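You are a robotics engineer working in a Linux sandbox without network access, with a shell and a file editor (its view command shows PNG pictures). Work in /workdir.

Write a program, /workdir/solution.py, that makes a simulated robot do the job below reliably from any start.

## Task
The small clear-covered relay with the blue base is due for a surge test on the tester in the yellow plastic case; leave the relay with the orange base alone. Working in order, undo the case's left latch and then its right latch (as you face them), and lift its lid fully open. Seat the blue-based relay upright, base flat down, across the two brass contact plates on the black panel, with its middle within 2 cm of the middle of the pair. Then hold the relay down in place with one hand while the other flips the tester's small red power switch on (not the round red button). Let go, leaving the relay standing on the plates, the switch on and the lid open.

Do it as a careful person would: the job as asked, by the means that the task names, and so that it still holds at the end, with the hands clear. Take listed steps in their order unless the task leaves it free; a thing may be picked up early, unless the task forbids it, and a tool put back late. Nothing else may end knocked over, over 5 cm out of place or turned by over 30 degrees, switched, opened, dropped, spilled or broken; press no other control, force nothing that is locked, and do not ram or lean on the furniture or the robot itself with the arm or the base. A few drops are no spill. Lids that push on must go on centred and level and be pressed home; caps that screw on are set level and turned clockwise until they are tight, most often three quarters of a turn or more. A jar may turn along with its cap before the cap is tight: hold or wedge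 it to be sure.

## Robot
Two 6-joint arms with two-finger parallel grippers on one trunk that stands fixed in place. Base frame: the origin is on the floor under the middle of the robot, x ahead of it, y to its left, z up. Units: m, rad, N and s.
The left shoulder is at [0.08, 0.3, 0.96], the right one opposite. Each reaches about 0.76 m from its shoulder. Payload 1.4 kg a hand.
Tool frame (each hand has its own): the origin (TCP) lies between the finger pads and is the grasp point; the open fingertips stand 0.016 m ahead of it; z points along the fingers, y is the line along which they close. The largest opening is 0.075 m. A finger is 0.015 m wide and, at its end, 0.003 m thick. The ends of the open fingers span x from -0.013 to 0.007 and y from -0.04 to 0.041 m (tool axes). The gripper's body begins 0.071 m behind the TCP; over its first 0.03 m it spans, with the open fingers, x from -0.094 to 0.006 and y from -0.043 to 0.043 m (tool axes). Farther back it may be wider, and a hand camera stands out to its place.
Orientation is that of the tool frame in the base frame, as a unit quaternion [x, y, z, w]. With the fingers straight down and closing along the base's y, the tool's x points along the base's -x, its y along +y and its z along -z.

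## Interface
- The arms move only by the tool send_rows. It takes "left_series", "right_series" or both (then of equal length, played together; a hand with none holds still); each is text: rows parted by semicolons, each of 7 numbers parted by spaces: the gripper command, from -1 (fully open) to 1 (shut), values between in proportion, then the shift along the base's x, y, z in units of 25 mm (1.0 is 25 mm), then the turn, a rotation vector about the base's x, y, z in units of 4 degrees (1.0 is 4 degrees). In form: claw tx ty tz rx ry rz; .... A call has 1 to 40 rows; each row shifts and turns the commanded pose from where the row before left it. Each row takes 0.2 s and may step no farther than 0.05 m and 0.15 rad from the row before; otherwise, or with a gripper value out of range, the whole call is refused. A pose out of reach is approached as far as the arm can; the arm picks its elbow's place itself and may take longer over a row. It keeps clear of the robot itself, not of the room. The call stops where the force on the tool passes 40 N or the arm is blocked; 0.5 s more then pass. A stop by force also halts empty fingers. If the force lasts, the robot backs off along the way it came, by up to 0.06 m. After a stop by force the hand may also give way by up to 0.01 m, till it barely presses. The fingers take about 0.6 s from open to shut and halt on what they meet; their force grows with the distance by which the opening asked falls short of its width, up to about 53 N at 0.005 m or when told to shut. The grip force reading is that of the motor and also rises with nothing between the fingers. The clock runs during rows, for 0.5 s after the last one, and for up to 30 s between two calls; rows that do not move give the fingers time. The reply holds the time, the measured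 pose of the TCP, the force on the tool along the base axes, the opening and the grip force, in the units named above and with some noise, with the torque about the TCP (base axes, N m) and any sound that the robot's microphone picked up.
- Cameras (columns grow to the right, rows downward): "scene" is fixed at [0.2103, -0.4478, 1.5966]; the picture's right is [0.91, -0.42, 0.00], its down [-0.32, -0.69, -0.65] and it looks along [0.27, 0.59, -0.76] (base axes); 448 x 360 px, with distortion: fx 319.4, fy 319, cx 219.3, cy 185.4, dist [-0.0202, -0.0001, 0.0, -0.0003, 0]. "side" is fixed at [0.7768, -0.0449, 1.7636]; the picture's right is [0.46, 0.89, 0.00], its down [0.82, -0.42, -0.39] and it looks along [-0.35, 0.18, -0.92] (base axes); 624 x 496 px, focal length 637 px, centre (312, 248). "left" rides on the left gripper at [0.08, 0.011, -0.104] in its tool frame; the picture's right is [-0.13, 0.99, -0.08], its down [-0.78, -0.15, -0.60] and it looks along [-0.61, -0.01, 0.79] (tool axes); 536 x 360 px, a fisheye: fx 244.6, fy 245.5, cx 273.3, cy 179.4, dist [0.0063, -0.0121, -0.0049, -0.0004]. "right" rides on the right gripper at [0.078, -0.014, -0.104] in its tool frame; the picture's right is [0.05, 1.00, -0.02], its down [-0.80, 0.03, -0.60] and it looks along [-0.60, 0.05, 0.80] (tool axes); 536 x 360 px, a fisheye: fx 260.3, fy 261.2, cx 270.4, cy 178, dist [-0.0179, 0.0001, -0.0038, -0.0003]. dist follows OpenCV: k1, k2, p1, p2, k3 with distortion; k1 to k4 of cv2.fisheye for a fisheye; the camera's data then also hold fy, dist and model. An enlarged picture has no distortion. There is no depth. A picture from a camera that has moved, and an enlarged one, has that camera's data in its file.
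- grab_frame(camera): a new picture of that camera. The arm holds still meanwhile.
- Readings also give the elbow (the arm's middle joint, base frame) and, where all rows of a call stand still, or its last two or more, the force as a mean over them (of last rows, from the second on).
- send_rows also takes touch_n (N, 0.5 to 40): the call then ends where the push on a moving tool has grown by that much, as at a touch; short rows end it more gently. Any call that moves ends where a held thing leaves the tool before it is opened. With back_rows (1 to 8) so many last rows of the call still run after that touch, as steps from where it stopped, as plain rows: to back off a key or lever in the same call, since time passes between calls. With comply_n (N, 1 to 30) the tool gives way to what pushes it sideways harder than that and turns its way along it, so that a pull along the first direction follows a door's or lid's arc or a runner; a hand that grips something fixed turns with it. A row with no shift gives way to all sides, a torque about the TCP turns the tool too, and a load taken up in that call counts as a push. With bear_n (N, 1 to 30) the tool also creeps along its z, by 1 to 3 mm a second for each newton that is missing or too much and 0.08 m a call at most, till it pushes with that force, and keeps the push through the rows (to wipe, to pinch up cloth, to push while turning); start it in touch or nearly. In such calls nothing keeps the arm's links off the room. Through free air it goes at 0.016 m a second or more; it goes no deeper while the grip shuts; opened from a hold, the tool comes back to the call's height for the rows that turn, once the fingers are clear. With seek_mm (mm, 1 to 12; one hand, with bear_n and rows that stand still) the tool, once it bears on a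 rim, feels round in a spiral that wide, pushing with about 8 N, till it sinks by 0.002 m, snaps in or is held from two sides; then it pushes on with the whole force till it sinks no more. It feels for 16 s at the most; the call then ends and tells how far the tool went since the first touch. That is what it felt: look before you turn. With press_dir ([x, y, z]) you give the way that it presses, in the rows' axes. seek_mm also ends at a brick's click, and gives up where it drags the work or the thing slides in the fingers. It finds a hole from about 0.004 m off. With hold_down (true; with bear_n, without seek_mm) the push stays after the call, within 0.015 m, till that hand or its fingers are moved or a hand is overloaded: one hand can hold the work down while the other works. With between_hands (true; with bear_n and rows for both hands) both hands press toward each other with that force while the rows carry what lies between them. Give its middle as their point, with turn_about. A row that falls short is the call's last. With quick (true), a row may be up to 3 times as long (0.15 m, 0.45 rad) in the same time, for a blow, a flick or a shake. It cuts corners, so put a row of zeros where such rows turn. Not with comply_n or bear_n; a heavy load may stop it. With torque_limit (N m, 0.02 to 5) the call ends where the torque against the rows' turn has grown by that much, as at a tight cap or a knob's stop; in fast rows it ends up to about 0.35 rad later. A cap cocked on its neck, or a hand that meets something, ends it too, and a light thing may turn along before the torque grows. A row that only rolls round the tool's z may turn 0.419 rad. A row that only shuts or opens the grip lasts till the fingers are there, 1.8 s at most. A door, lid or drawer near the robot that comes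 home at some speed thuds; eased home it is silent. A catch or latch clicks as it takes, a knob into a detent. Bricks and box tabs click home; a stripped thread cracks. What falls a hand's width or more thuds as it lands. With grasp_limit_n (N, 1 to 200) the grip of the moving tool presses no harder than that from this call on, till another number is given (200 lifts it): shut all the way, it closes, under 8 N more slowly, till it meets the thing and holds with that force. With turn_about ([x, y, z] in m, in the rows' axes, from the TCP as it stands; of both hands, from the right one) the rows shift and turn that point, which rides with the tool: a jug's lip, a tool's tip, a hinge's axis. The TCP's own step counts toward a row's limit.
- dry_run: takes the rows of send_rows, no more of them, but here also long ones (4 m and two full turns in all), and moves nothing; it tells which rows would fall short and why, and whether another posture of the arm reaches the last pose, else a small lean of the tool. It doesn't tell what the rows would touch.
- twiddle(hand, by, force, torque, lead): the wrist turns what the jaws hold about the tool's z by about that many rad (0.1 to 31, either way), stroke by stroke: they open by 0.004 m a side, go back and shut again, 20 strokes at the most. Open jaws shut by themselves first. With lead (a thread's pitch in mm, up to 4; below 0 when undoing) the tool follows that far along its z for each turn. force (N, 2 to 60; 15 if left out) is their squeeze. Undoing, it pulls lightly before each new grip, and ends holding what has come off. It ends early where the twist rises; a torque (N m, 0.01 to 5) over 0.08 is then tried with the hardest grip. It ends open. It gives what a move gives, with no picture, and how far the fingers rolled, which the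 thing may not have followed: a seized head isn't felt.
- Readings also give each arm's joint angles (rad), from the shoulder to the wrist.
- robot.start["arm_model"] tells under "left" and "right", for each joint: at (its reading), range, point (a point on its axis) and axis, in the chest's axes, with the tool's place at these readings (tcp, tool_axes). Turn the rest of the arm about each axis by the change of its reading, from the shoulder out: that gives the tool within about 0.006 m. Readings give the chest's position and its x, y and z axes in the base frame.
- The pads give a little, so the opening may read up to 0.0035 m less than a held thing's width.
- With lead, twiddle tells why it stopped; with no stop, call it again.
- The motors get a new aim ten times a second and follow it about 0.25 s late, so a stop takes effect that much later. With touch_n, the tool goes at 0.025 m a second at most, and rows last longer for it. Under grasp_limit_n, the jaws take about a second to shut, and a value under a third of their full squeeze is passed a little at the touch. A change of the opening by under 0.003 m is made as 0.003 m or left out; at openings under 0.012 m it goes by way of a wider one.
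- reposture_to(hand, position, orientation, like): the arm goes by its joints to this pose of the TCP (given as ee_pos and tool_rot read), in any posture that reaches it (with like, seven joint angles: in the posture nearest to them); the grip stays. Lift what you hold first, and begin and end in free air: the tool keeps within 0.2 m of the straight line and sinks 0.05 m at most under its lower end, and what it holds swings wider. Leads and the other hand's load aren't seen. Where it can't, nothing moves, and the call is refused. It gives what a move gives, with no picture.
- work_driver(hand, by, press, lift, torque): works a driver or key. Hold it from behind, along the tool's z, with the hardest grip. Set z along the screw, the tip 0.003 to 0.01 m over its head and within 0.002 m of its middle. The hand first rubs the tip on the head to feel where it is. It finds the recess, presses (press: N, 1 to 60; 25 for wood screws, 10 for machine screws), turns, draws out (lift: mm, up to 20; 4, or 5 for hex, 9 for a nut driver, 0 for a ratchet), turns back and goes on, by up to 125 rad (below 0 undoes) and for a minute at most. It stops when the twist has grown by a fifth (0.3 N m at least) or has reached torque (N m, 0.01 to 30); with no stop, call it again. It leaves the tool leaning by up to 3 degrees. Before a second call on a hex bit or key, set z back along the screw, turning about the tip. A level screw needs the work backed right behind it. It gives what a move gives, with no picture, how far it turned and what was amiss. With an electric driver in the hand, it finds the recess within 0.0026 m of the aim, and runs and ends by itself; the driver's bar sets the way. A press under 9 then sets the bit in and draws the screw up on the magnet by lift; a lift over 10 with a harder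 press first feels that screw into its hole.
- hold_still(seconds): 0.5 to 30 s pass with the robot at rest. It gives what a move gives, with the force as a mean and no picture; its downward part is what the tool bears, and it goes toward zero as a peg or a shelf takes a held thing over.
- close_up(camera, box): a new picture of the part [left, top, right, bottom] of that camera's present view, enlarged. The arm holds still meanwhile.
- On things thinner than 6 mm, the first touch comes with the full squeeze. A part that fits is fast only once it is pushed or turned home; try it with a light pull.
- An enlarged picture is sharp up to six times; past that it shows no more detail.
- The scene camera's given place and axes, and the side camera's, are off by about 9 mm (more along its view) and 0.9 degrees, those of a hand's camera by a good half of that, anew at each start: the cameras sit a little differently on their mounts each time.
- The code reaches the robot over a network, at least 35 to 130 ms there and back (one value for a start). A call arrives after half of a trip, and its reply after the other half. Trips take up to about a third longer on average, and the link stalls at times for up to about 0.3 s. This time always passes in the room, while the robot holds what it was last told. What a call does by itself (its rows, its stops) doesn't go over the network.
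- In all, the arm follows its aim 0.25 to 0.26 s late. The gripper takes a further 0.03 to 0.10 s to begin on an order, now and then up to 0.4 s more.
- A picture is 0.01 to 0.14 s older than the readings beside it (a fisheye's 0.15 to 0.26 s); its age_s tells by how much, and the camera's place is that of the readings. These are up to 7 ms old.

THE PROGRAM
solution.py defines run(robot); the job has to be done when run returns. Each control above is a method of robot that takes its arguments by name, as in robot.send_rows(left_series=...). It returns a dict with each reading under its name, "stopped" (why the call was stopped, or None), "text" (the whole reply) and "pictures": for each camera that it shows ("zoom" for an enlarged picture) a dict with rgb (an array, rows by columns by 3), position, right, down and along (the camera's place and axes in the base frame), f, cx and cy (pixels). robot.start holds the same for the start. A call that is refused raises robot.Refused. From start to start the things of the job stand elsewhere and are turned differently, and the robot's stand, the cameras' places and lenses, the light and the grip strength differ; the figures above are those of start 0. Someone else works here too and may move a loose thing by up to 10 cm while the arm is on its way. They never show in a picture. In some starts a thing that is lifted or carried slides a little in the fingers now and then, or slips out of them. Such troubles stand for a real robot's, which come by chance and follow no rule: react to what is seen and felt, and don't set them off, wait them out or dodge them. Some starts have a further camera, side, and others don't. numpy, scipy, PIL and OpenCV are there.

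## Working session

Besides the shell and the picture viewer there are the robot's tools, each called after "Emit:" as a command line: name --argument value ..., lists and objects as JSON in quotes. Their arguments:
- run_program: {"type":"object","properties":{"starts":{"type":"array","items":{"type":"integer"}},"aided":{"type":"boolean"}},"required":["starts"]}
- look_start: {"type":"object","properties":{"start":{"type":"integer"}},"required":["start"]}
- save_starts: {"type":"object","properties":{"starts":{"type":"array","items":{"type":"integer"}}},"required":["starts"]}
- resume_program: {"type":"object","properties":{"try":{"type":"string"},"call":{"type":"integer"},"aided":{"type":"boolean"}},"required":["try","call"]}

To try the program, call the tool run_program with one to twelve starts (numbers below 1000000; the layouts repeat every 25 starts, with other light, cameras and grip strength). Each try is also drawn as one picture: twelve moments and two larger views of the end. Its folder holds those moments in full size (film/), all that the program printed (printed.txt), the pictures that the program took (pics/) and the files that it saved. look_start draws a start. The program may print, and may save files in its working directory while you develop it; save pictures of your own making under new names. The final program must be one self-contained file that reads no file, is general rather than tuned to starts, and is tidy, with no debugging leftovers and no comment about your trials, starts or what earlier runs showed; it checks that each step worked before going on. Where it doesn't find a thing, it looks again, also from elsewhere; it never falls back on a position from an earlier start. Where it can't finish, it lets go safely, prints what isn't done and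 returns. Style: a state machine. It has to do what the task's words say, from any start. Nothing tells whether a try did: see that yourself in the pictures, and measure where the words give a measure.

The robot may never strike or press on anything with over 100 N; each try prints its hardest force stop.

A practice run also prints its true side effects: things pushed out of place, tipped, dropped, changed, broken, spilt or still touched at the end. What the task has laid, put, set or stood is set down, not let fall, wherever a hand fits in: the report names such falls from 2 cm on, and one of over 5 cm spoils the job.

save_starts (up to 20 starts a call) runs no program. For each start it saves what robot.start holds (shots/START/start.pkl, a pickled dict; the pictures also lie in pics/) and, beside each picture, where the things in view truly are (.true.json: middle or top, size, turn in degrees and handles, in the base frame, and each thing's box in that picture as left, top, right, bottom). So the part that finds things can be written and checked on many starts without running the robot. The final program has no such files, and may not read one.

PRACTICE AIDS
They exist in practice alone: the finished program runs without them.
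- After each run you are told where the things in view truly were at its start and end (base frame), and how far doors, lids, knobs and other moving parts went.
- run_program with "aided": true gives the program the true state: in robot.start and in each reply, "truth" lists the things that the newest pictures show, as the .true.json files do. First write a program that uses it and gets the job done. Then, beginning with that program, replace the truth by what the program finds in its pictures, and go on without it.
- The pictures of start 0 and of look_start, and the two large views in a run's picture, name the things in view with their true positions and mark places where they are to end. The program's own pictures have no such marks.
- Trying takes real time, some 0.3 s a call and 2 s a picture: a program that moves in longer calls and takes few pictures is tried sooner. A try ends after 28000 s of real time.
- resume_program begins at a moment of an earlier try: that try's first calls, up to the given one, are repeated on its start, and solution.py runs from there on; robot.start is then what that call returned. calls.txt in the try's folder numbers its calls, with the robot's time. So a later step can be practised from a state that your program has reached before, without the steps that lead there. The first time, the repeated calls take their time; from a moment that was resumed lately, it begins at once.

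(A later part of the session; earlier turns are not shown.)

```bash
cd /workdir && wc -l src/*.py && cat src/a_geometry.py src/c_motion.py
```

```text
  138 src/a_geometry.py
  293 src/b_sight.py
  314 src/c_motion.py
  211 src/d_scene.py
  500 src/e_job.py
 1456 total
"""Open the yellow tester, seat the blue-based relay on its plates, hold it down and switch the tester on.

The file has four parts: geometry, sight (models fitted to pictures), motion (the arms) and the job's state machine.
The tester's frame has its origin on the table under its middle, x to the right as one faces the latches, y to the
back and z up. A relay's frame has its origin in its middle and z from its base to its top. Units: m, rad and N.
"""
import collections
import copy
import enum
import itertools

import cv2
import numpy as np
from numpy.lib.stride_tricks import sliding_window_view
from scipy.sparse.csgraph import dijkstra
from scipy.spatial.transform import Rotation

# ---------------------------------------------------------------------------------------------------- geometry

MM = 0.001
DEG = np.pi / 180
X, Y, Z = np.eye(3)
norm = np.linalg.norm


def mm(*values):
    return np.array(values, float) * MM


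def unit(v):
    return v / np.maximum(norm(v, axis=-1, keepdims=True), 1e-12)


def turn(axis, angle=1.0):
    """The rotation matrix about an axis, or one for each of many angles."""
    return Rotation.from_rotvec(np.multiply.outer(angle, axis)).as_matrix()


def rotation_vector(R):
    return Rotation.from_matrix(R).as_rotvec()


def bearing(v):
    return np.arctan2(v[1], v[0])


class Pose:
    """A frame with origin p and axes R. Called with its own points, it gives them in the outer frame."""

    def __init__(self, p=(0, 0, 0), R=np.eye(3)):
        self.p, self.R = np.array(p, float), np.array(R, float)

    def __call__(self, points):
        return points @ self.R.T + self.p

    def __matmul__(self, inner):
        return Pose(self(inner.p), self.R @ inner.R)

    def local(self, points):
        return (points - self.p) @ self.R

    def inverse(self):
        return Pose(-self.p @ self.R, self.R.T)

    def shifted(self, by):
        return Pose(self.p + by, self.R)

    def levelled(self):
        return Pose(self.p, turn(Z, bearing(self.R[:, 0])))


def swing(pivot, R):
    """The motion that turns things by R about a pivot."""
    return Pose(pivot - R @ pivot, R)


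def block(low, high, radius=0.0):
    """The corner points of a box with rounded edges; the arguments are in mm."""
    low, high = np.minimum(low, high) + radius, np.maximum(low, high) - radius
    octant = unit(np.array([d for d in itertools.product((0, 0.5, 1), repeat=3) if max(d) == 1]))
    corners = [np.where(np.array(signs) > 0, high, low) + radius * octant * signs
               for signs in itertools.product((-1, 1), repeat=3)]
    return np.unique(np.vstack(corners), axis=0) * MM


# The build of the tester, in its own frame.
HINGE = mm(0, 113, 100)
LID_OPEN = 105 * DEG
LATCH_X = {"left": -99, "right": 99}
HASP_PIVOT = mm(0, -122.6, 68)
RIB_X = (-132, -66, 66, 132)
HANDLE = mm(0, -146.5, 61.5)
HANDLE_KNOTS = [block((x - 8, y - 8, 53.5), (x + 8, y + 8, 69.5), 8)
                for x, y in ((-50, -105), (-50, -139.5), (-43, -146.5), (43, -146.5), (50, -139.5), (50, -105))]
BODY = ([np.vstack([block((-150.5, -111, 0), (150.5, 111, 90), 15), block((-150.5, -111, 90), (150.5, 111, 99), 3)]),
         block((-154.7, -111, 93), (154.7, 111, 99), 2)]
        + [np.vstack(pair) for pair in zip(HANDLE_KNOTS, HANDLE_KNOTS[1:])]
        + [block((x - 3, -120, 11.5), (x + 3, -105, 97.5), 2) for x in RIB_X]
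        + [block((x - 9, -124.5, 60), (x + 9, -105, 92), 2) for x in LATCH_X.values()])
LID = ([np.vstack([block((-150.5, -111, 104), (150.5, 110, 144), 10), block((-150, -111, 101), (150, 109, 107), 3)]),
        block((-154.7, -111, 101), (154.7, 109, 107), 2)]
       + [block((x - 3, -117, 103), (x + 3, 110, 146.8), 3) for x in RIB_X]
       + [block((x - 7, -127, 105), (x + 7, -105, 115)) for x in LATCH_X.values()])
SEAM = block((-154.8, -111, 97), (154.8, 110, 103))
WELL = [block((-132.3, -92.5, 82), (132.3, 92.5, 82)), block((-143, -105, 99), (143, 105, 99))]
PANEL_HEIGHT = 0.082
PLATES = mm(75, 0, 84)
PLATE_PAIR = PLATES + block((-42.4, -37.8, -2), (42.4, 37.8, 0))
DISPLAY = block((-111, 27, 84), (-9, 55, 84))
FIRE_BUTTON = np.vstack([mm(-40, -45, z) + turn(Z, np.arange(16) * np.pi / 8) @ mm(9.2, 0, 0) for z in (83.5, 90.5)])
SWITCH_PIVOT = mm(-100, -35, 84)
SWITCH_THROW = 18 * DEG
LEVER = block((-7.2, -2.5, 0), (7.2, 2.5, 23.3), 2)

RELAY_HALF = mm(18, 18, 29)
RELAY_BASE = block((-18, -18, -26.5), (18, 18, -17), 1)
RELAY_COVER = block((-17.5, -17.5, -18), (17.5, 17.5, 29), 2)


def lid_swing(angle):
    return swing(HINGE, turn(X, -angle))


def on_hasp(name, angle, radius):
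    """The point so far out along a latch's hasp when that has swung open by an angle."""
    return HASP_PIVOT + LATCH_X[name] * MM * X + turn(X, angle) @ Z * radius


def lever(on):
    return Pose(SWITCH_PIVOT, turn(X, -SWITCH_THROW if on else SWITCH_THROW))(LEVER)


def fingers(gap):
    """The ends of the two fingers, then their roots, in the tool frame."""
    sections = [[(x, y, z) for x in edges for y in (0.1, thickness)]
                for z, edges, thickness in ((16, (5.4, -5), 1.8), (-12, (9, -25), 6.6), (-71, (9, -94), 30))]
    halves = [np.array(a + b) * MM + gap / 2 * Y for a, b in zip(sections, sections[1:])]
    return [half * [1, side, 1] for half in halves for side in (1, -1)]


# ------------------------------------------------------------------------------------------------------ motion

JOINT_LOW = np.array([-2.58, -1.536, 0.24, -1.536, -1.536, -2.059])
JOINT_HIGH = np.array([2.58, 2.059, 3.054, 1.536, 1.536, 2.059])
STIFFNESS = np.array([80, 80, 80, 10, 10, 10.0])
SHOULDER_OUT, UPPER_ARM, FOREARM, FOREARM_BEND, WRIST_LINK = 0.02, 0.264, 0.25224, 0.24017, 0.074
WRIST_TO_TCP = mm(44, 0, 166.3)
TIP = mm(0, 0, 16)
FULL_OPENING = 0.075

# Spheres (x, y, z, radius in mm, tool frame) that wrap one finger, whose pad is at y = 0, and the rest of the hand.
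FINGER_SPHERES = np.array([(3, 2, 14, 2), (-3, 2, 14, 2), (3, 3, 2, 3), (-13, 3, 2, 3), (3, 4, -10, 4),
                           (-23, 4, -10, 4), (-10, 4, -10, 4), (0, 7, -25, 7), (-17, 7, -25, 7), (-35, 7, -26, 7),
                           (-3, 10, -45, 11), (-28, 10, -45, 11), (-54, 10, -45, 11), (-82, 10, -60, 11)]) * MM
HAND_SPHERES = np.array([(x, y, -84, 18) for x in (-10, -44, -78) for y in (-30, 0, 30)]
                        + [(-44, 0, -115, 36), (-44, 0, -165, 42), (40, 0, -125, 15), (5, 0, -135, 15)]) * MM
CAMERA_RADIUS = 0.021


class Setback(Exception):
    """A step could not be done, or did not have its effect."""


def tool_axes(heading, tilt, roll=0.0):
    """The tool's axes when its fingers lean by tilt from straight down toward a heading; takes arrays too."""
    return turn(Z, heading) @ turn(Y, np.pi - np.asarray(tilt)) @ turn(Z, roll)


def grid(*ranges):
    """Every combination of some lists of angles in degrees, as one flat array in radians for each list."""
    return [values.ravel() * DEG for values in np.meshgrid(*ranges)]


class Box:
    """An obstacle: a box with corners given in mm in the frame of a pose."""

    def __init__(self, pose, low, high):
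        self.pose, self.half = pose @ Pose((mm(*low) + mm(*high)) / 2), (mm(*high) - mm(*low)) / 2

    def distance(self, points):
        beyond = abs(self.pose.local(points)) - self.half
        return norm(np.maximum(beyond, 0), axis=-1) + np.minimum(beyond.max(-1), 0)


class Balls:
    """An obstacle made of spheres."""

    def __init__(self, centres, radii):
        self.centres, self.radii = centres, radii

    def distance(self, points):
        squares = (points ** 2).sum(-1)[..., None] - 2 * points @ self.centres.T + (self.centres ** 2).sum(-1)
        return (np.sqrt(np.maximum(squares, 0)) - self.radii).min(-1)


class Rig:
    """The link to the robot: it keeps the newest readings and the sounds heard."""

    def __init__(self, robot):
        self.robot, self.readings, self.sounds = robot, dict(robot.start), []

    def call(self, control, **arguments):
        try:
            reply = getattr(self.robot, control)(**arguments)
        except self.robot.Refused as refusal:
            raise Setback(f"{control} was refused: {refusal}") from None
        self.readings.update(reply)
        if reply.get("heard"):
            self.sounds.append(str(reply["heard"]))
        return reply

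    def clicked(self):
        return "click" in " ".join(self.sounds)


class Camera:
    """One of the robot's cameras. Its views get the pose that it is believed to have."""

    def __init__(self, rig, name):
        self.rig, self.name, self.whole = rig, name, View(rig.robot.start["pictures"][name])

    def view(self, point=None, radius=None):
        """A new view; with a point and a radius, an enlarged one of that ball if it is in sight."""
        picture = None
        if point is not None:
            half = self.whole.f * np.arctan(radius / norm(point - self.whole.pose.p))
            low, high = np.clip(self.whole.project(point) + [[-half], [half]], 0, self.whole.size).astype(int)
            if (high - low).min() > max(half / 2, 12):
                reply = self.rig.call("close_up", camera=self.name, box=low.tolist() + high.tolist())
                picture = reply["pictures"]["zoom"]
        view = View(picture or self.rig.call("grab_frame", camera=self.name)["pictures"][self.name])
        view.pose = self.whole.pose
        return view


class Arm:
    """One arm. Its methods take and give true poses: the readings, corrected by what the hand's camera last saw."""

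    def __init__(self, rig, side):
        self.rig, self.side = rig, side
        self.foot = np.add(rig.readings["chest position"], [*rig.readings["arm_model"][side]["point"][0][:2], 0])
        self.offset, self.skew = np.zeros(3), np.eye(3)
        self.aim = self.reading()
        self.opening = min(self.gap(), FULL_OPENING)
        self.camera = Camera(rig, side)
        self.mount = self.aim.inverse() @ self.camera.whole.pose
        self.load = np.zeros((0, 4))

    def reading(self):
        readings = self.rig.readings
        return Pose(readings[self.side + "_ee_pos"], Rotation.from_quat(readings[self.side + "_tool_rot"]).as_matrix())

    def corrected(self, pose):
        return Pose(pose.p + self.offset, pose.R @ self.skew)

    def pose(self):
        return self.corrected(self.reading())

    def gap(self):
        return self.rig.readings[self.side + "_opening"]

    def distance(self, point):
        return norm((point - self.foot)[:2])

    def joints(self, p, R):
        """The joint angles for a tool pose, or for many. Beyond the arm's reach the elbow comes out of its range."""
        R = R @ self.skew.T
        wrist = p - self.offset - R @ WRIST_TO_TCP - self.foot
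        yaw = np.arctan2(wrist[..., 1], wrist[..., 0])
        M = turn(Z, -yaw) @ R
        pitch = np.arctan2(M[..., 0, 2], M[..., 2, 2]) % (2 * np.pi)
        out = np.hypot(wrist[..., 0], wrist[..., 1]) - SHOULDER_OUT - WRIST_LINK * np.sin(pitch)
        up = wrist[..., 2] - WRIST_LINK * np.cos(pitch)
        cosine = (out ** 2 + up ** 2 - UPPER_ARM ** 2 - FOREARM ** 2) / (2 * UPPER_ARM * FOREARM)
        bend = np.arccos(np.clip(cosine, -1, 1))
        lift = np.arctan2(out, up) - np.arctan2(FOREARM * np.sin(bend), UPPER_ARM + FOREARM * np.cos(bend))
        elbow = bend + FOREARM_BEND - np.maximum(cosine - 1, 0)
        return np.stack([yaw, lift, elbow, pitch - lift - elbow, -np.arcsin(np.clip(M[..., 1, 2], -1, 1)),
                         np.arctan2(M[..., 1, 0], M[..., 1, 1])], -1)

    def links(self, q):
        """For joint angles: the TCP, the tool's axes, and the places of shoulder, elbow and wrist."""
        plane = turn(Z, q[..., 0])
        pitches = np.cumsum(q[..., 1:4], -1) - [0, FOREARM_BEND, 0]
        places = [self.foot + self.offset + SHOULDER_OUT * plane[..., 0]]
        for i, length in enumerate((UPPER_ARM, FOREARM, WRIST_LINK)):
            pitch = pitches[..., i, None]
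            places.append(places[-1] + length * (np.sin(pitch) * plane[..., 0] + np.cos(pitch) * Z))
        R = plane @ turn(Y, pitches[..., 2]) @ turn(X, q[..., 4]) @ turn(Z, q[..., 5])
        return places[-1] + R @ WRIST_TO_TCP, R @ self.skew, places[:3]

    def posture(self, pose=None):
        pose = pose or self.pose()
        return self.joints(pose.p, pose.R)

    def spheres(self, q, opening):
        """The centres and radii of spheres that wrap the fingers (first), the hand, its load and the arm."""
        finger = FINGER_SPHERES + [0, opening / 2, 0, 0]
        hand = np.vstack([finger, finger * [1, -1, 1, 1], HAND_SPHERES, [*self.mount.p, CAMERA_RADIUS], self.load])
        p, R, (shoulder, elbow, wrist) = self.links(q)
        arm = [elbow + share * (wrist - elbow) for share in (0, 0.25, 0.5, 0.75, 1)] + [(shoulder + 2 * elbow) / 3]
        centres = np.concatenate([p[..., None, :] + hand[:, :3] @ np.swapaxes(R, -1, -2), np.stack(arm, -2)], -2)
        return centres, np.r_[hand[:, 3], [0.045] * len(arm)]

    def clearance(self, q, obstacles, opening, touched=()):
        """The arm's distance from each obstacle and, leaving out the fingers, from each thing they may touch."""
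        centres, radii = self.spheres(q, opening)
        skip = 2 * len(FINGER_SPHERES)
        gaps = [(thing.distance(centres) - radii).min(-1) for thing in obstacles]
        gaps += [(thing.distance(centres[..., skip:, :]) - radii[skip:]).min(-1) for thing in touched]
        return np.stack(gaps, -1)

    def parts(self):
        """The fingers, the hand's body, the forearm and the upper arm, as convex parts that can hide things."""
        pose, (_, _, (shoulder, elbow, wrist)) = self.pose(), self.links(self.posture())
        hand = fingers(self.gap()) + [block((-94, -48, -101), (9, 48, -71)), block((-84, -38, -210), (-4, 38, -101))]
        knob = block((-40, -40, -40), (40, 40, 40))
        return [pose(part) for part in hand] + [np.vstack([knob + elbow, knob + end]) for end in (wrist, shoulder)]

    def view(self, point=None, radius=None):
        self.camera.whole.pose = self.pose() @ self.mount
        return self.camera.view(point, radius)

    def correct(self, motion):
        """Take note that the hand is really where that motion would put it."""
        pose, reading = motion @ self.pose(), self.reading()
        self.offset, self.skew = pose.p - reading.p, reading.R.T @ pose.R

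    def send(self, poses, rest=0, **options):
        """Command one row for each pose, and some more that stand still."""
        claw = np.clip(1 - 2 * self.opening / FULL_OPENING, -1, 1)
        aims = [Pose(pose.p - self.offset, pose.R @ self.skew.T) for pose in poses]
        aims += [aims[-1] if aims else self.aim] * rest
        for first in range(0, len(aims), 40):
            batch = aims[first:first + 40]
            rows = [np.r_[claw, (b.p - a.p) / 0.025, rotation_vector(b.R @ a.R.T) / (4 * DEG)]
                    for a, b in zip([self.aim] + batch, batch)]
            series = ";".join(" ".join(f"{value:.5f}" for value in row) for row in rows)
            reply = self.rig.call("send_rows", **{self.side + "_series": series}, **options)
            stopped = reply["stopped"] or next((reply[key] for key in reply if "out of reach" in key), None)
            self.aim = self.reading() if stopped else batch[-1]
            if stopped:
                raise Setback(f"the {self.side} arm was stopped: {stopped}")

    def line(self, *goals, step=0.012, **options):
        """Move the commanded pose straight from goal to goal, at most a step in each row."""
        poses = []
        for a, b in zip((self.corrected(self.aim),) + goals, goals):
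            spin = rotation_vector(b.R @ a.R.T)
            count = int(max(norm(b.p - a.p) / step, norm(spin) / min(6 * step, 0.13))) + 1
            poses += [Pose(a.p + (b.p - a.p) * k / count, turn(spin, k / count) @ a.R) for k in range(1, count + 1)]
        self.send(poses, **options)

    def grip(self, opening, **options):
        self.opening = opening
        self.send([], rest=3, **options)

    def settle(self, goal, tolerance=0.002, tries=5):
        """In free air, lead the soft joints on till the tool has really got to a goal close by."""
        for _ in range(tries):
            now, aim = self.pose(), self.corrected(self.aim)
            if norm(goal.p - now.p) < tolerance:
                break
            if norm(goal.p - aim.p) > 0.04:
                raise Setback(f"something holds the {self.side} hand back")
            self.line(Pose(aim.p + 0.8 * (goal.p - now.p), turn(rotation_vector(goal.R @ now.R.T), 0.5) @ aim.R))

    def nudge(self, by, **options):
        self.line(self.corrected(self.aim).shifted(by), **options)

    def reach(self, goal, **options):
        """Go straight to a goal through free air."""
        self.line(goal)
        self.settle(goal, **options)

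    def feel(self, goal, direction, doubt):
        """Creep along a direction, keeping to the line through a goal. True if something near the goal stops it."""
        trail = []
        for _ in range(30):
            miss = goal.p - self.pose().p
            trail.append(miss @ direction)
            if trail[-1] < -doubt:
                return False
            if len(trail) > 3 and trail[-3] - trail[-1] < (0.0024 if trail[-1] < doubt else 0.0005):
                return trail[-1] < doubt
            aside = miss - trail[-1] * direction
            self.nudge(direction * np.clip((trail[-1] - 0.004) / 2, 0.003, 0.012) + 0.5 * aside * (norm(aside) > MM))
        return False

    def leaning(self, pose, force):
        """The pose to command so that the springy joints push with a force while the tool stays at a pose."""
        q = self.posture(pose)
        levers = (self.links(q + 1e-5 * np.eye(6))[0] - self.links(q)[0]) / 1e-5
        return Pose(*self.links(q + levers @ force / STIFFNESS)[:2])

    def relax(self):
        """Stop pushing: command the pose that the tool is at."""
        self.line(self.pose())

    def route(self, goal, obstacles, opening, room):
        """Postures that lead to a goal with that much room to spare, found on a small random map; else None."""
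        ends = np.clip([self.posture(), self.posture(goal)], JOINT_LOW, JOINT_HIGH)
        end_room = self.clearance(ends, obstacles, opening) - 0.003
        metric = np.array([0.6, 0.6, 0.4, 0.25, 0.2, 0.1])

        def free(q):
            away = norm((q[:, None] - ends) * metric, axis=-1)[..., None]
            return (self.clearance(q, obstacles, opening) > np.minimum((end_room + 4 * room * away).min(1), room)).all(1)

        random = np.random.default_rng(0)
        p, R, _ = self.links(ends[0] + random.uniform(-0.3, 1.3, (300, 1)).clip(0, 1) * (ends[1] - ends[0]))
        wide = random.uniform(0.1, 1, (300, 1))
        via = self.joints(p + wide * (random.normal(0, 0.08, (300, 3)) + 0.2 * Z + 0.2 * (self.foot - p)), R)
        via = np.clip(via + wide * random.normal(0, 0.1, via.shape), JOINT_LOW + 0.1, JOINT_HIGH - 0.1)
        nodes = np.vstack([ends, via[free(via)][:70]])
        lengths = norm((nodes[:, None] - nodes) * metric, axis=-1)
        costs, cleared = lengths + 0.03, set()
        while True:
            total, parent = dijkstra(costs, indices=1, return_predecessors=True)
            if np.isinf(total[0]):
                return None
            chain = [0]
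            while chain[-1] != 1:
                chain.append(parent[chain[-1]])
            legs = {(a, b): np.linspace(nodes[a], nodes[b], int(lengths[a, b] / 0.012) + 2)[1:]
                    for a, b in zip(chain, chain[1:])}
            for (a, b), leg in legs.items():
                if (a, b) in cleared or free(leg).all():
                    cleared.add((a, b))
                else:
                    costs[a, b] = costs[b, a] = np.inf
            if cleared.issuperset(legs):
                return np.vstack(list(legs.values()))

    def travel(self, goal, obstacles, opening=None, speed=1.0):
        """Go to a goal round the obstacles, easing off at both ends."""
        opening = self.opening if opening is None else opening
        for room in (0.03, 0.02, 0.01):
            way = self.route(goal, obstacles, max(opening, self.gap()), room)
            if way is not None:
                break
        else:
            raise Setback(f"the {self.side} arm has no free way")
        way = np.vstack([self.posture(), way])
        p, R, _ = self.links(way)
        spins = norm(rotation_vector(R[1:] @ np.swapaxes(R[:-1], 1, 2)), axis=1)
        rows = np.r_[0, np.maximum(norm(np.diff(p, axis=0), axis=1) / 0.04, spins / 0.12).cumsum()] / speed
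        paces = np.arange(int(rows[-1]) + 3)
        paces = np.minimum(np.minimum(paces, paces[::-1]) + 1, 3).cumsum()
        q = np.column_stack([np.interp(paces / paces[-1] * rows[-1], rows, column) for column in way.T])
        self.opening = opening
        self.line(*(Pose(*pose) for pose in zip(*self.links(q)[:2])), step=0.048)
```

```bash
cd /workdir && cat src/d_scene.py
```

```text
# ------------------------------------------------------------------------------------------------------- scene

TESTER_SUPPORT, RELAY_SUPPORT, FINGER_SUPPORT = 0.5, 0.38, 0.25
LEAST_SLACK = np.array([0.05, 0.05, 0.3, 0.05, 0.05, 0.03])
EASY_SLACK = np.array([0.2, 0.2, 0.7, 0.3, 0.3, 0.15])
FORECOURT = mm(80, -250, 20)


def relay_box(pose):
    return Box(pose, -RELAY_HALF / MM, RELAY_HALF / MM)


class Scene:
    """The arms and cameras, what they have seen of the things on the table, and safe ways among those things.

    The tester's pose is the reference: every camera is lined up with it before its picture is used.
    """

    def __init__(self, robot):
        self.rig = Rig(robot)
        self.left, self.right = self.arms = [Arm(self.rig, side) for side in ("left", "right")]
        self.cameras = [Camera(self.rig, name) for name in ("side", "scene") if name in robot.start["pictures"]]
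        self.lookouts = []
        self.tester, self.relay, self.orange = None, None, None
        self.lid = 0.0
        self.random, self.variety = np.random.default_rng(0), 0.0

    def other(self, arm):
        return self.right if arm is self.left else self.left

    def nearest(self, point):
        """How far a point is from the nearer shoulder."""
        return min(arm.distance(point) for arm in self.arms)

    def back(self):
        """The heading from the tester's front to its back."""
        return bearing(self.tester.R[:, 1])

    def obstacles(self, arm, ignored=()):
        """What an arm has to keep off, by name. The table to the right of the job's things counts as taken."""
        other, tester = self.other(arm), self.tester
        centres, radii = other.spheres(other.posture(), other.opening)
        things = {"arm": Balls(centres, radii + 0.02),
                  "trunk": Box(Pose(self.rig.readings["chest position"]), (-130, -500, -200), (130, 500, -70)),
                  "shoulder": Box(Pose(arm.foot), (-70, -70, -70), (70, 70, 60))}
        if tester:
            relays = {name: pose for name, pose in (("relay", self.relay), ("orange", self.orange)) if pose}
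            right_end = max([tester.local(pose.p)[0] / MM + 60 for pose in relays.values()] + [205])
            things.update({name: relay_box(pose) for name, pose in relays.items()},
                          table=Box(tester, (-2000, -2000, -200), (2000, 2000, 0)),
                          body=Box(tester, (-155, -122, 0), (155, 115, 100)),
                          handle=Box(tester, (-58, -155, 50), (58, -110, 70)),
                          hasps=Box(tester, (-113, -135, 15), (113, -110, 70)),
                          lid=Box(tester @ lid_swing(self.lid), (-155, -117, 100), (155, 115, 147)),
                          switch=Box(tester, (-108, -46, 84), (-92, -24, 107)),
                          beside=Box(tester, (220, -150, 0), (800, 400, 280)),
                          beyond=Box(tester, (right_end, -360, 0), (800, -150, 280)))
        return {name: thing for name, thing in things.items() if name not in ignored}

    def strain(self, arm, p, R, opening, touched=(), ignored=()):
        """What it costs an arm to take each of many poses: more near its limits or a thing, and infinite beyond."""
        q, things = arm.joints(p, R), self.obstacles(arm, ignored)
        slack = np.minimum(q - JOINT_LOW, JOINT_HIGH - q)
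        able = (slack > LEAST_SLACK).all(-1)
        cost = np.where(able, 3 * np.maximum(EASY_SLACK - slack, 0).sum(-1), np.inf)
        if able.any():
            touched = [things.pop(name) for name in touched if name in things]
            room = arm.clearance(q[able], things.values(), opening, touched)
            cost[able] += np.where(room.min(-1) > 0.003, 40 * np.maximum(0.025 - room, 0).sum(-1), np.inf)
        return cost + self.variety * self.random.random(len(cost))

    def travel(self, arm, goal, opening=None, **options):
        things = list(self.obstacles(arm).values())
        if self.tester:
            things.append(Box(self.tester, (-2000, -2000, -200), (2000, 2000, 2 * RELAY_HALF[2] / MM)))
        arm.travel(goal, things, opening, **options)

    def park(self, arm):
        """Draw an arm back over its shoulder, out of the way of the other arm and of the cameras."""
        heading = bearing(self.tester.p - arm.foot) if self.tester else arm.posture()[0]
        heading = np.clip(heading, *((-0.5, 1.5) if arm is self.left else (-1.5, 0.5)))
        home = Pose(arm.foot + turn(Z, heading) @ [0.25, 0, 0.13], tool_axes(heading, 25 * DEG))
        if not self.tester and arm.pose().p[2] < arm.foot[2]:
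            arm.nudge(0.1 * Z - 0.02 * turn(Z, heading) @ X, step=0.025)
        if norm(home.p - arm.pose().p) > 0.06:
            self.travel(arm, home)

    def turn_camera_on(self, arm, point, distance, opening=FULL_OPENING):
        """Bring a hand's camera to where it looks past the fingertips at a point, from about that distance."""
        swerve, tilt, farther = grid(range(-45, 46, 15), range(-10, 61, 10), range(15))
        R = tool_axes(bearing(point - arm.foot) + swerve, tilt)
        extra = 0.025 * farther / DEG
        p = point + R @ unit(arm.mount.p) * (distance - norm(arm.mount.p) + extra)[:, None]
        cost = self.strain(arm, p, R, opening) + abs(swerve) + abs(tilt - 10 * DEG) + 5 * extra
        if np.isinf(cost.min()):
            raise Setback(f"the {arm.side} hand has no place to look from")
        self.travel(arm, Pose(p[cost.argmin()], R[cost.argmin()]), opening)

    def masked(self, view):
        return view.hide(self.left.parts() + self.right.parts())

    def calibrate(self, arm):
        """Find how the camera sits on a hand from its fingertips, seen against the yellow tester."""
        middle = self.tester(mm(0, 0, 120))
        self.turn_camera_on(arm, middle, 0.3, np.interp(arm.distance(middle), (0.7, 1.0), (FULL_OPENING, 0.04)))
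        view = arm.view()
        view.pose = arm.mount
        pose, support = fit(view, [Shape(not_yellow, fingers(arm.gap())[:2])], Pose(), 0.008, 0.005, search=0.1, starts=3)
        if support < FINGER_SUPPORT:
            raise Setback(f"the {arm.side} fingertips don't show against the tester")
        arm.mount = pose.inverse() @ arm.mount

    def register(self, arm):
        """Find where a hand really is from its picture of the tester. Gives that picture."""
        view = self.masked(arm.view())
        pose, support = fit(view, tester_model(self.lid), self.tester, 0.02, 0.05, arm.pose().p, search=0.1, starts=6)
        motion = self.tester @ pose.inverse()
        if support < TESTER_SUPPORT or norm(motion(arm.pose().p) - arm.pose().p) > 0.06:
            raise Setback(f"the {arm.side} hand doesn't see the tester where it was")
        arm.correct(motion)
        view.pose = motion @ view.pose
        return view

    def find_tester(self):
        """Find the shut tester with the fixed cameras or, failing that, by looking round with the hands."""
        findings = [(camera, *find_tester(self.masked(camera.view()))) for camera in self.cameras]
        findings = [(camera, pose) for camera, pose, support in findings if support > TESTER_SUPPORT]
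        self.tester = findings[0][1] if findings else self.look_round()
        self.lookouts = [camera for camera, _ in findings]
        for camera, pose in findings:
            camera.whole.pose = self.tester @ pose.inverse() @ camera.whole.pose

    def look_round(self):
        for heading in (0, 0.6, -0.6, 1.2, -1.2):
            arm = self.left if heading >= 0 else self.right
            self.travel(arm, Pose(arm.foot + turn(Z, heading) @ [0.33, 0, 0.17], tool_axes(heading, 20 * DEG)))
            pose, support = find_tester(self.masked(arm.view()))
            if support > 0.6 * TESTER_SUPPORT:
                return pose
        raise Setback("the tester isn't in sight")

    def track_tester(self):
        """Look whether the tester still stands where it stood, and follow it if it doesn't."""
        for eye in self.lookouts + self.arms:
            if eye in self.arms:
                self.turn_camera_on(eye, self.tester(mm(0, 0, 100)), 0.42)
            view = self.masked(eye.view())
            for spread, starts in ((0.01, 1), (0.07, 25)):
                pose, support = fit(view, tester_model(self.lid), self.tester, spread * (X + Y), 3 * spread * Z,
                                    search=0.05, starts=starts)
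                if support > TESTER_SUPPORT + 0.1 * (starts == 1):
                    if norm(pose(HANDLE) - self.tester(HANDLE)) + norm(pose(HINGE) - self.tester(HINGE)) > 0.008:
                        self.move_tester(pose)
                    return
        raise Setback("the tester isn't in sight")

    def on_panel(self, pose):
        return pose is not None and self.tester.local(pose.p)[2] > PANEL_HEIGHT

    def move_tester(self, pose):
        if self.on_panel(self.relay):
            self.relay = pose @ self.tester.inverse() @ self.relay
        self.tester = pose

    def measure_lid(self, arm):
        """See with a hand's camera how far the lid stands open."""
        view = self.masked(arm.view())
        models = [Shape(yellow, BODY)], [Shape(yellow, BODY, WELL)] + tester_model(LID_OPEN)[1:]
        body, _ = best_of(fit(view, model, self.tester, 0.02, 0.05, arm.pose().p, search=0.1, starts=4) for model in models)
        angle = lid_angle(view, body)
        self.lid = LID_OPEN if angle > LID_OPEN - 3.5 * DEG else angle

    def spot(self, view, colour, expected=None):
        """The relay with a base of that colour, on the table or on the panel, if a view shows it."""
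        tester, findings = self.tester, []
        if expected:
            pose, support = fit(view, relay_model(colour), expected, 0.008, 0.15 * Z, search=0.08, starts=4)
            if support > 1.4 * RELAY_SUPPORT:
                return pose
        view = view.hide([(tester @ lid_swing(self.lid))(LID[0])])
        floors = [(view.hide([tester(BODY[0]), tester(np.vstack(HANDLE_KNOTS))]), 0,
                   lambda p: norm(p - mm(50, -120, 0)) < 0.38)]
        if self.lid and colour is blue:
            floors.append((view, PANEL_HEIGHT, lambda p: all(abs(p[:2]) < (0.14, 0.1))))
        for ways in np.split(resting_axes(), [3])[:1 + (colour is blue)]:
            findings += [find_relay(seen, colour, tester, floor, inside, ways) for seen, floor, inside in floors]
            pose, support = best_of(findings)
            if support > 1.3 * RELAY_SUPPORT:
                break
        return pose if support > RELAY_SUPPORT else None

    def search(self, colour, thorough):
        """Look for a relay with the fixed cameras and the nearer hand; if thorough, with both hands and farther round."""
        places = [FORECOURT] + [mm(0, 0, 100)] * bool(self.lid)
        looks = [(camera, place) for camera in self.lookouts for place in places]
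        places += [mm(x, y, 20) for x, y in ((-100, -250), (200, -200), (80, -350), (-220, -80))] * thorough
        hands = sorted(self.arms, key=lambda arm: arm.distance(self.tester(FORECOURT)))[:1 + thorough]
        looks += [(arm, place) for arm in hands for place in places]
        if self.variety:
            looks.sort(key=lambda look: look[0] is not hands[0])
        for eye, place in looks:
            if eye in self.arms:
                self.park(self.other(eye))
                self.turn_camera_on(eye, self.tester(place), 0.3)
            view = eye.view() if eye in self.arms else eye.view(self.tester(place), 0.24)
            found = self.spot(self.masked(view), colour)
            if found:
                return found
        return None
```

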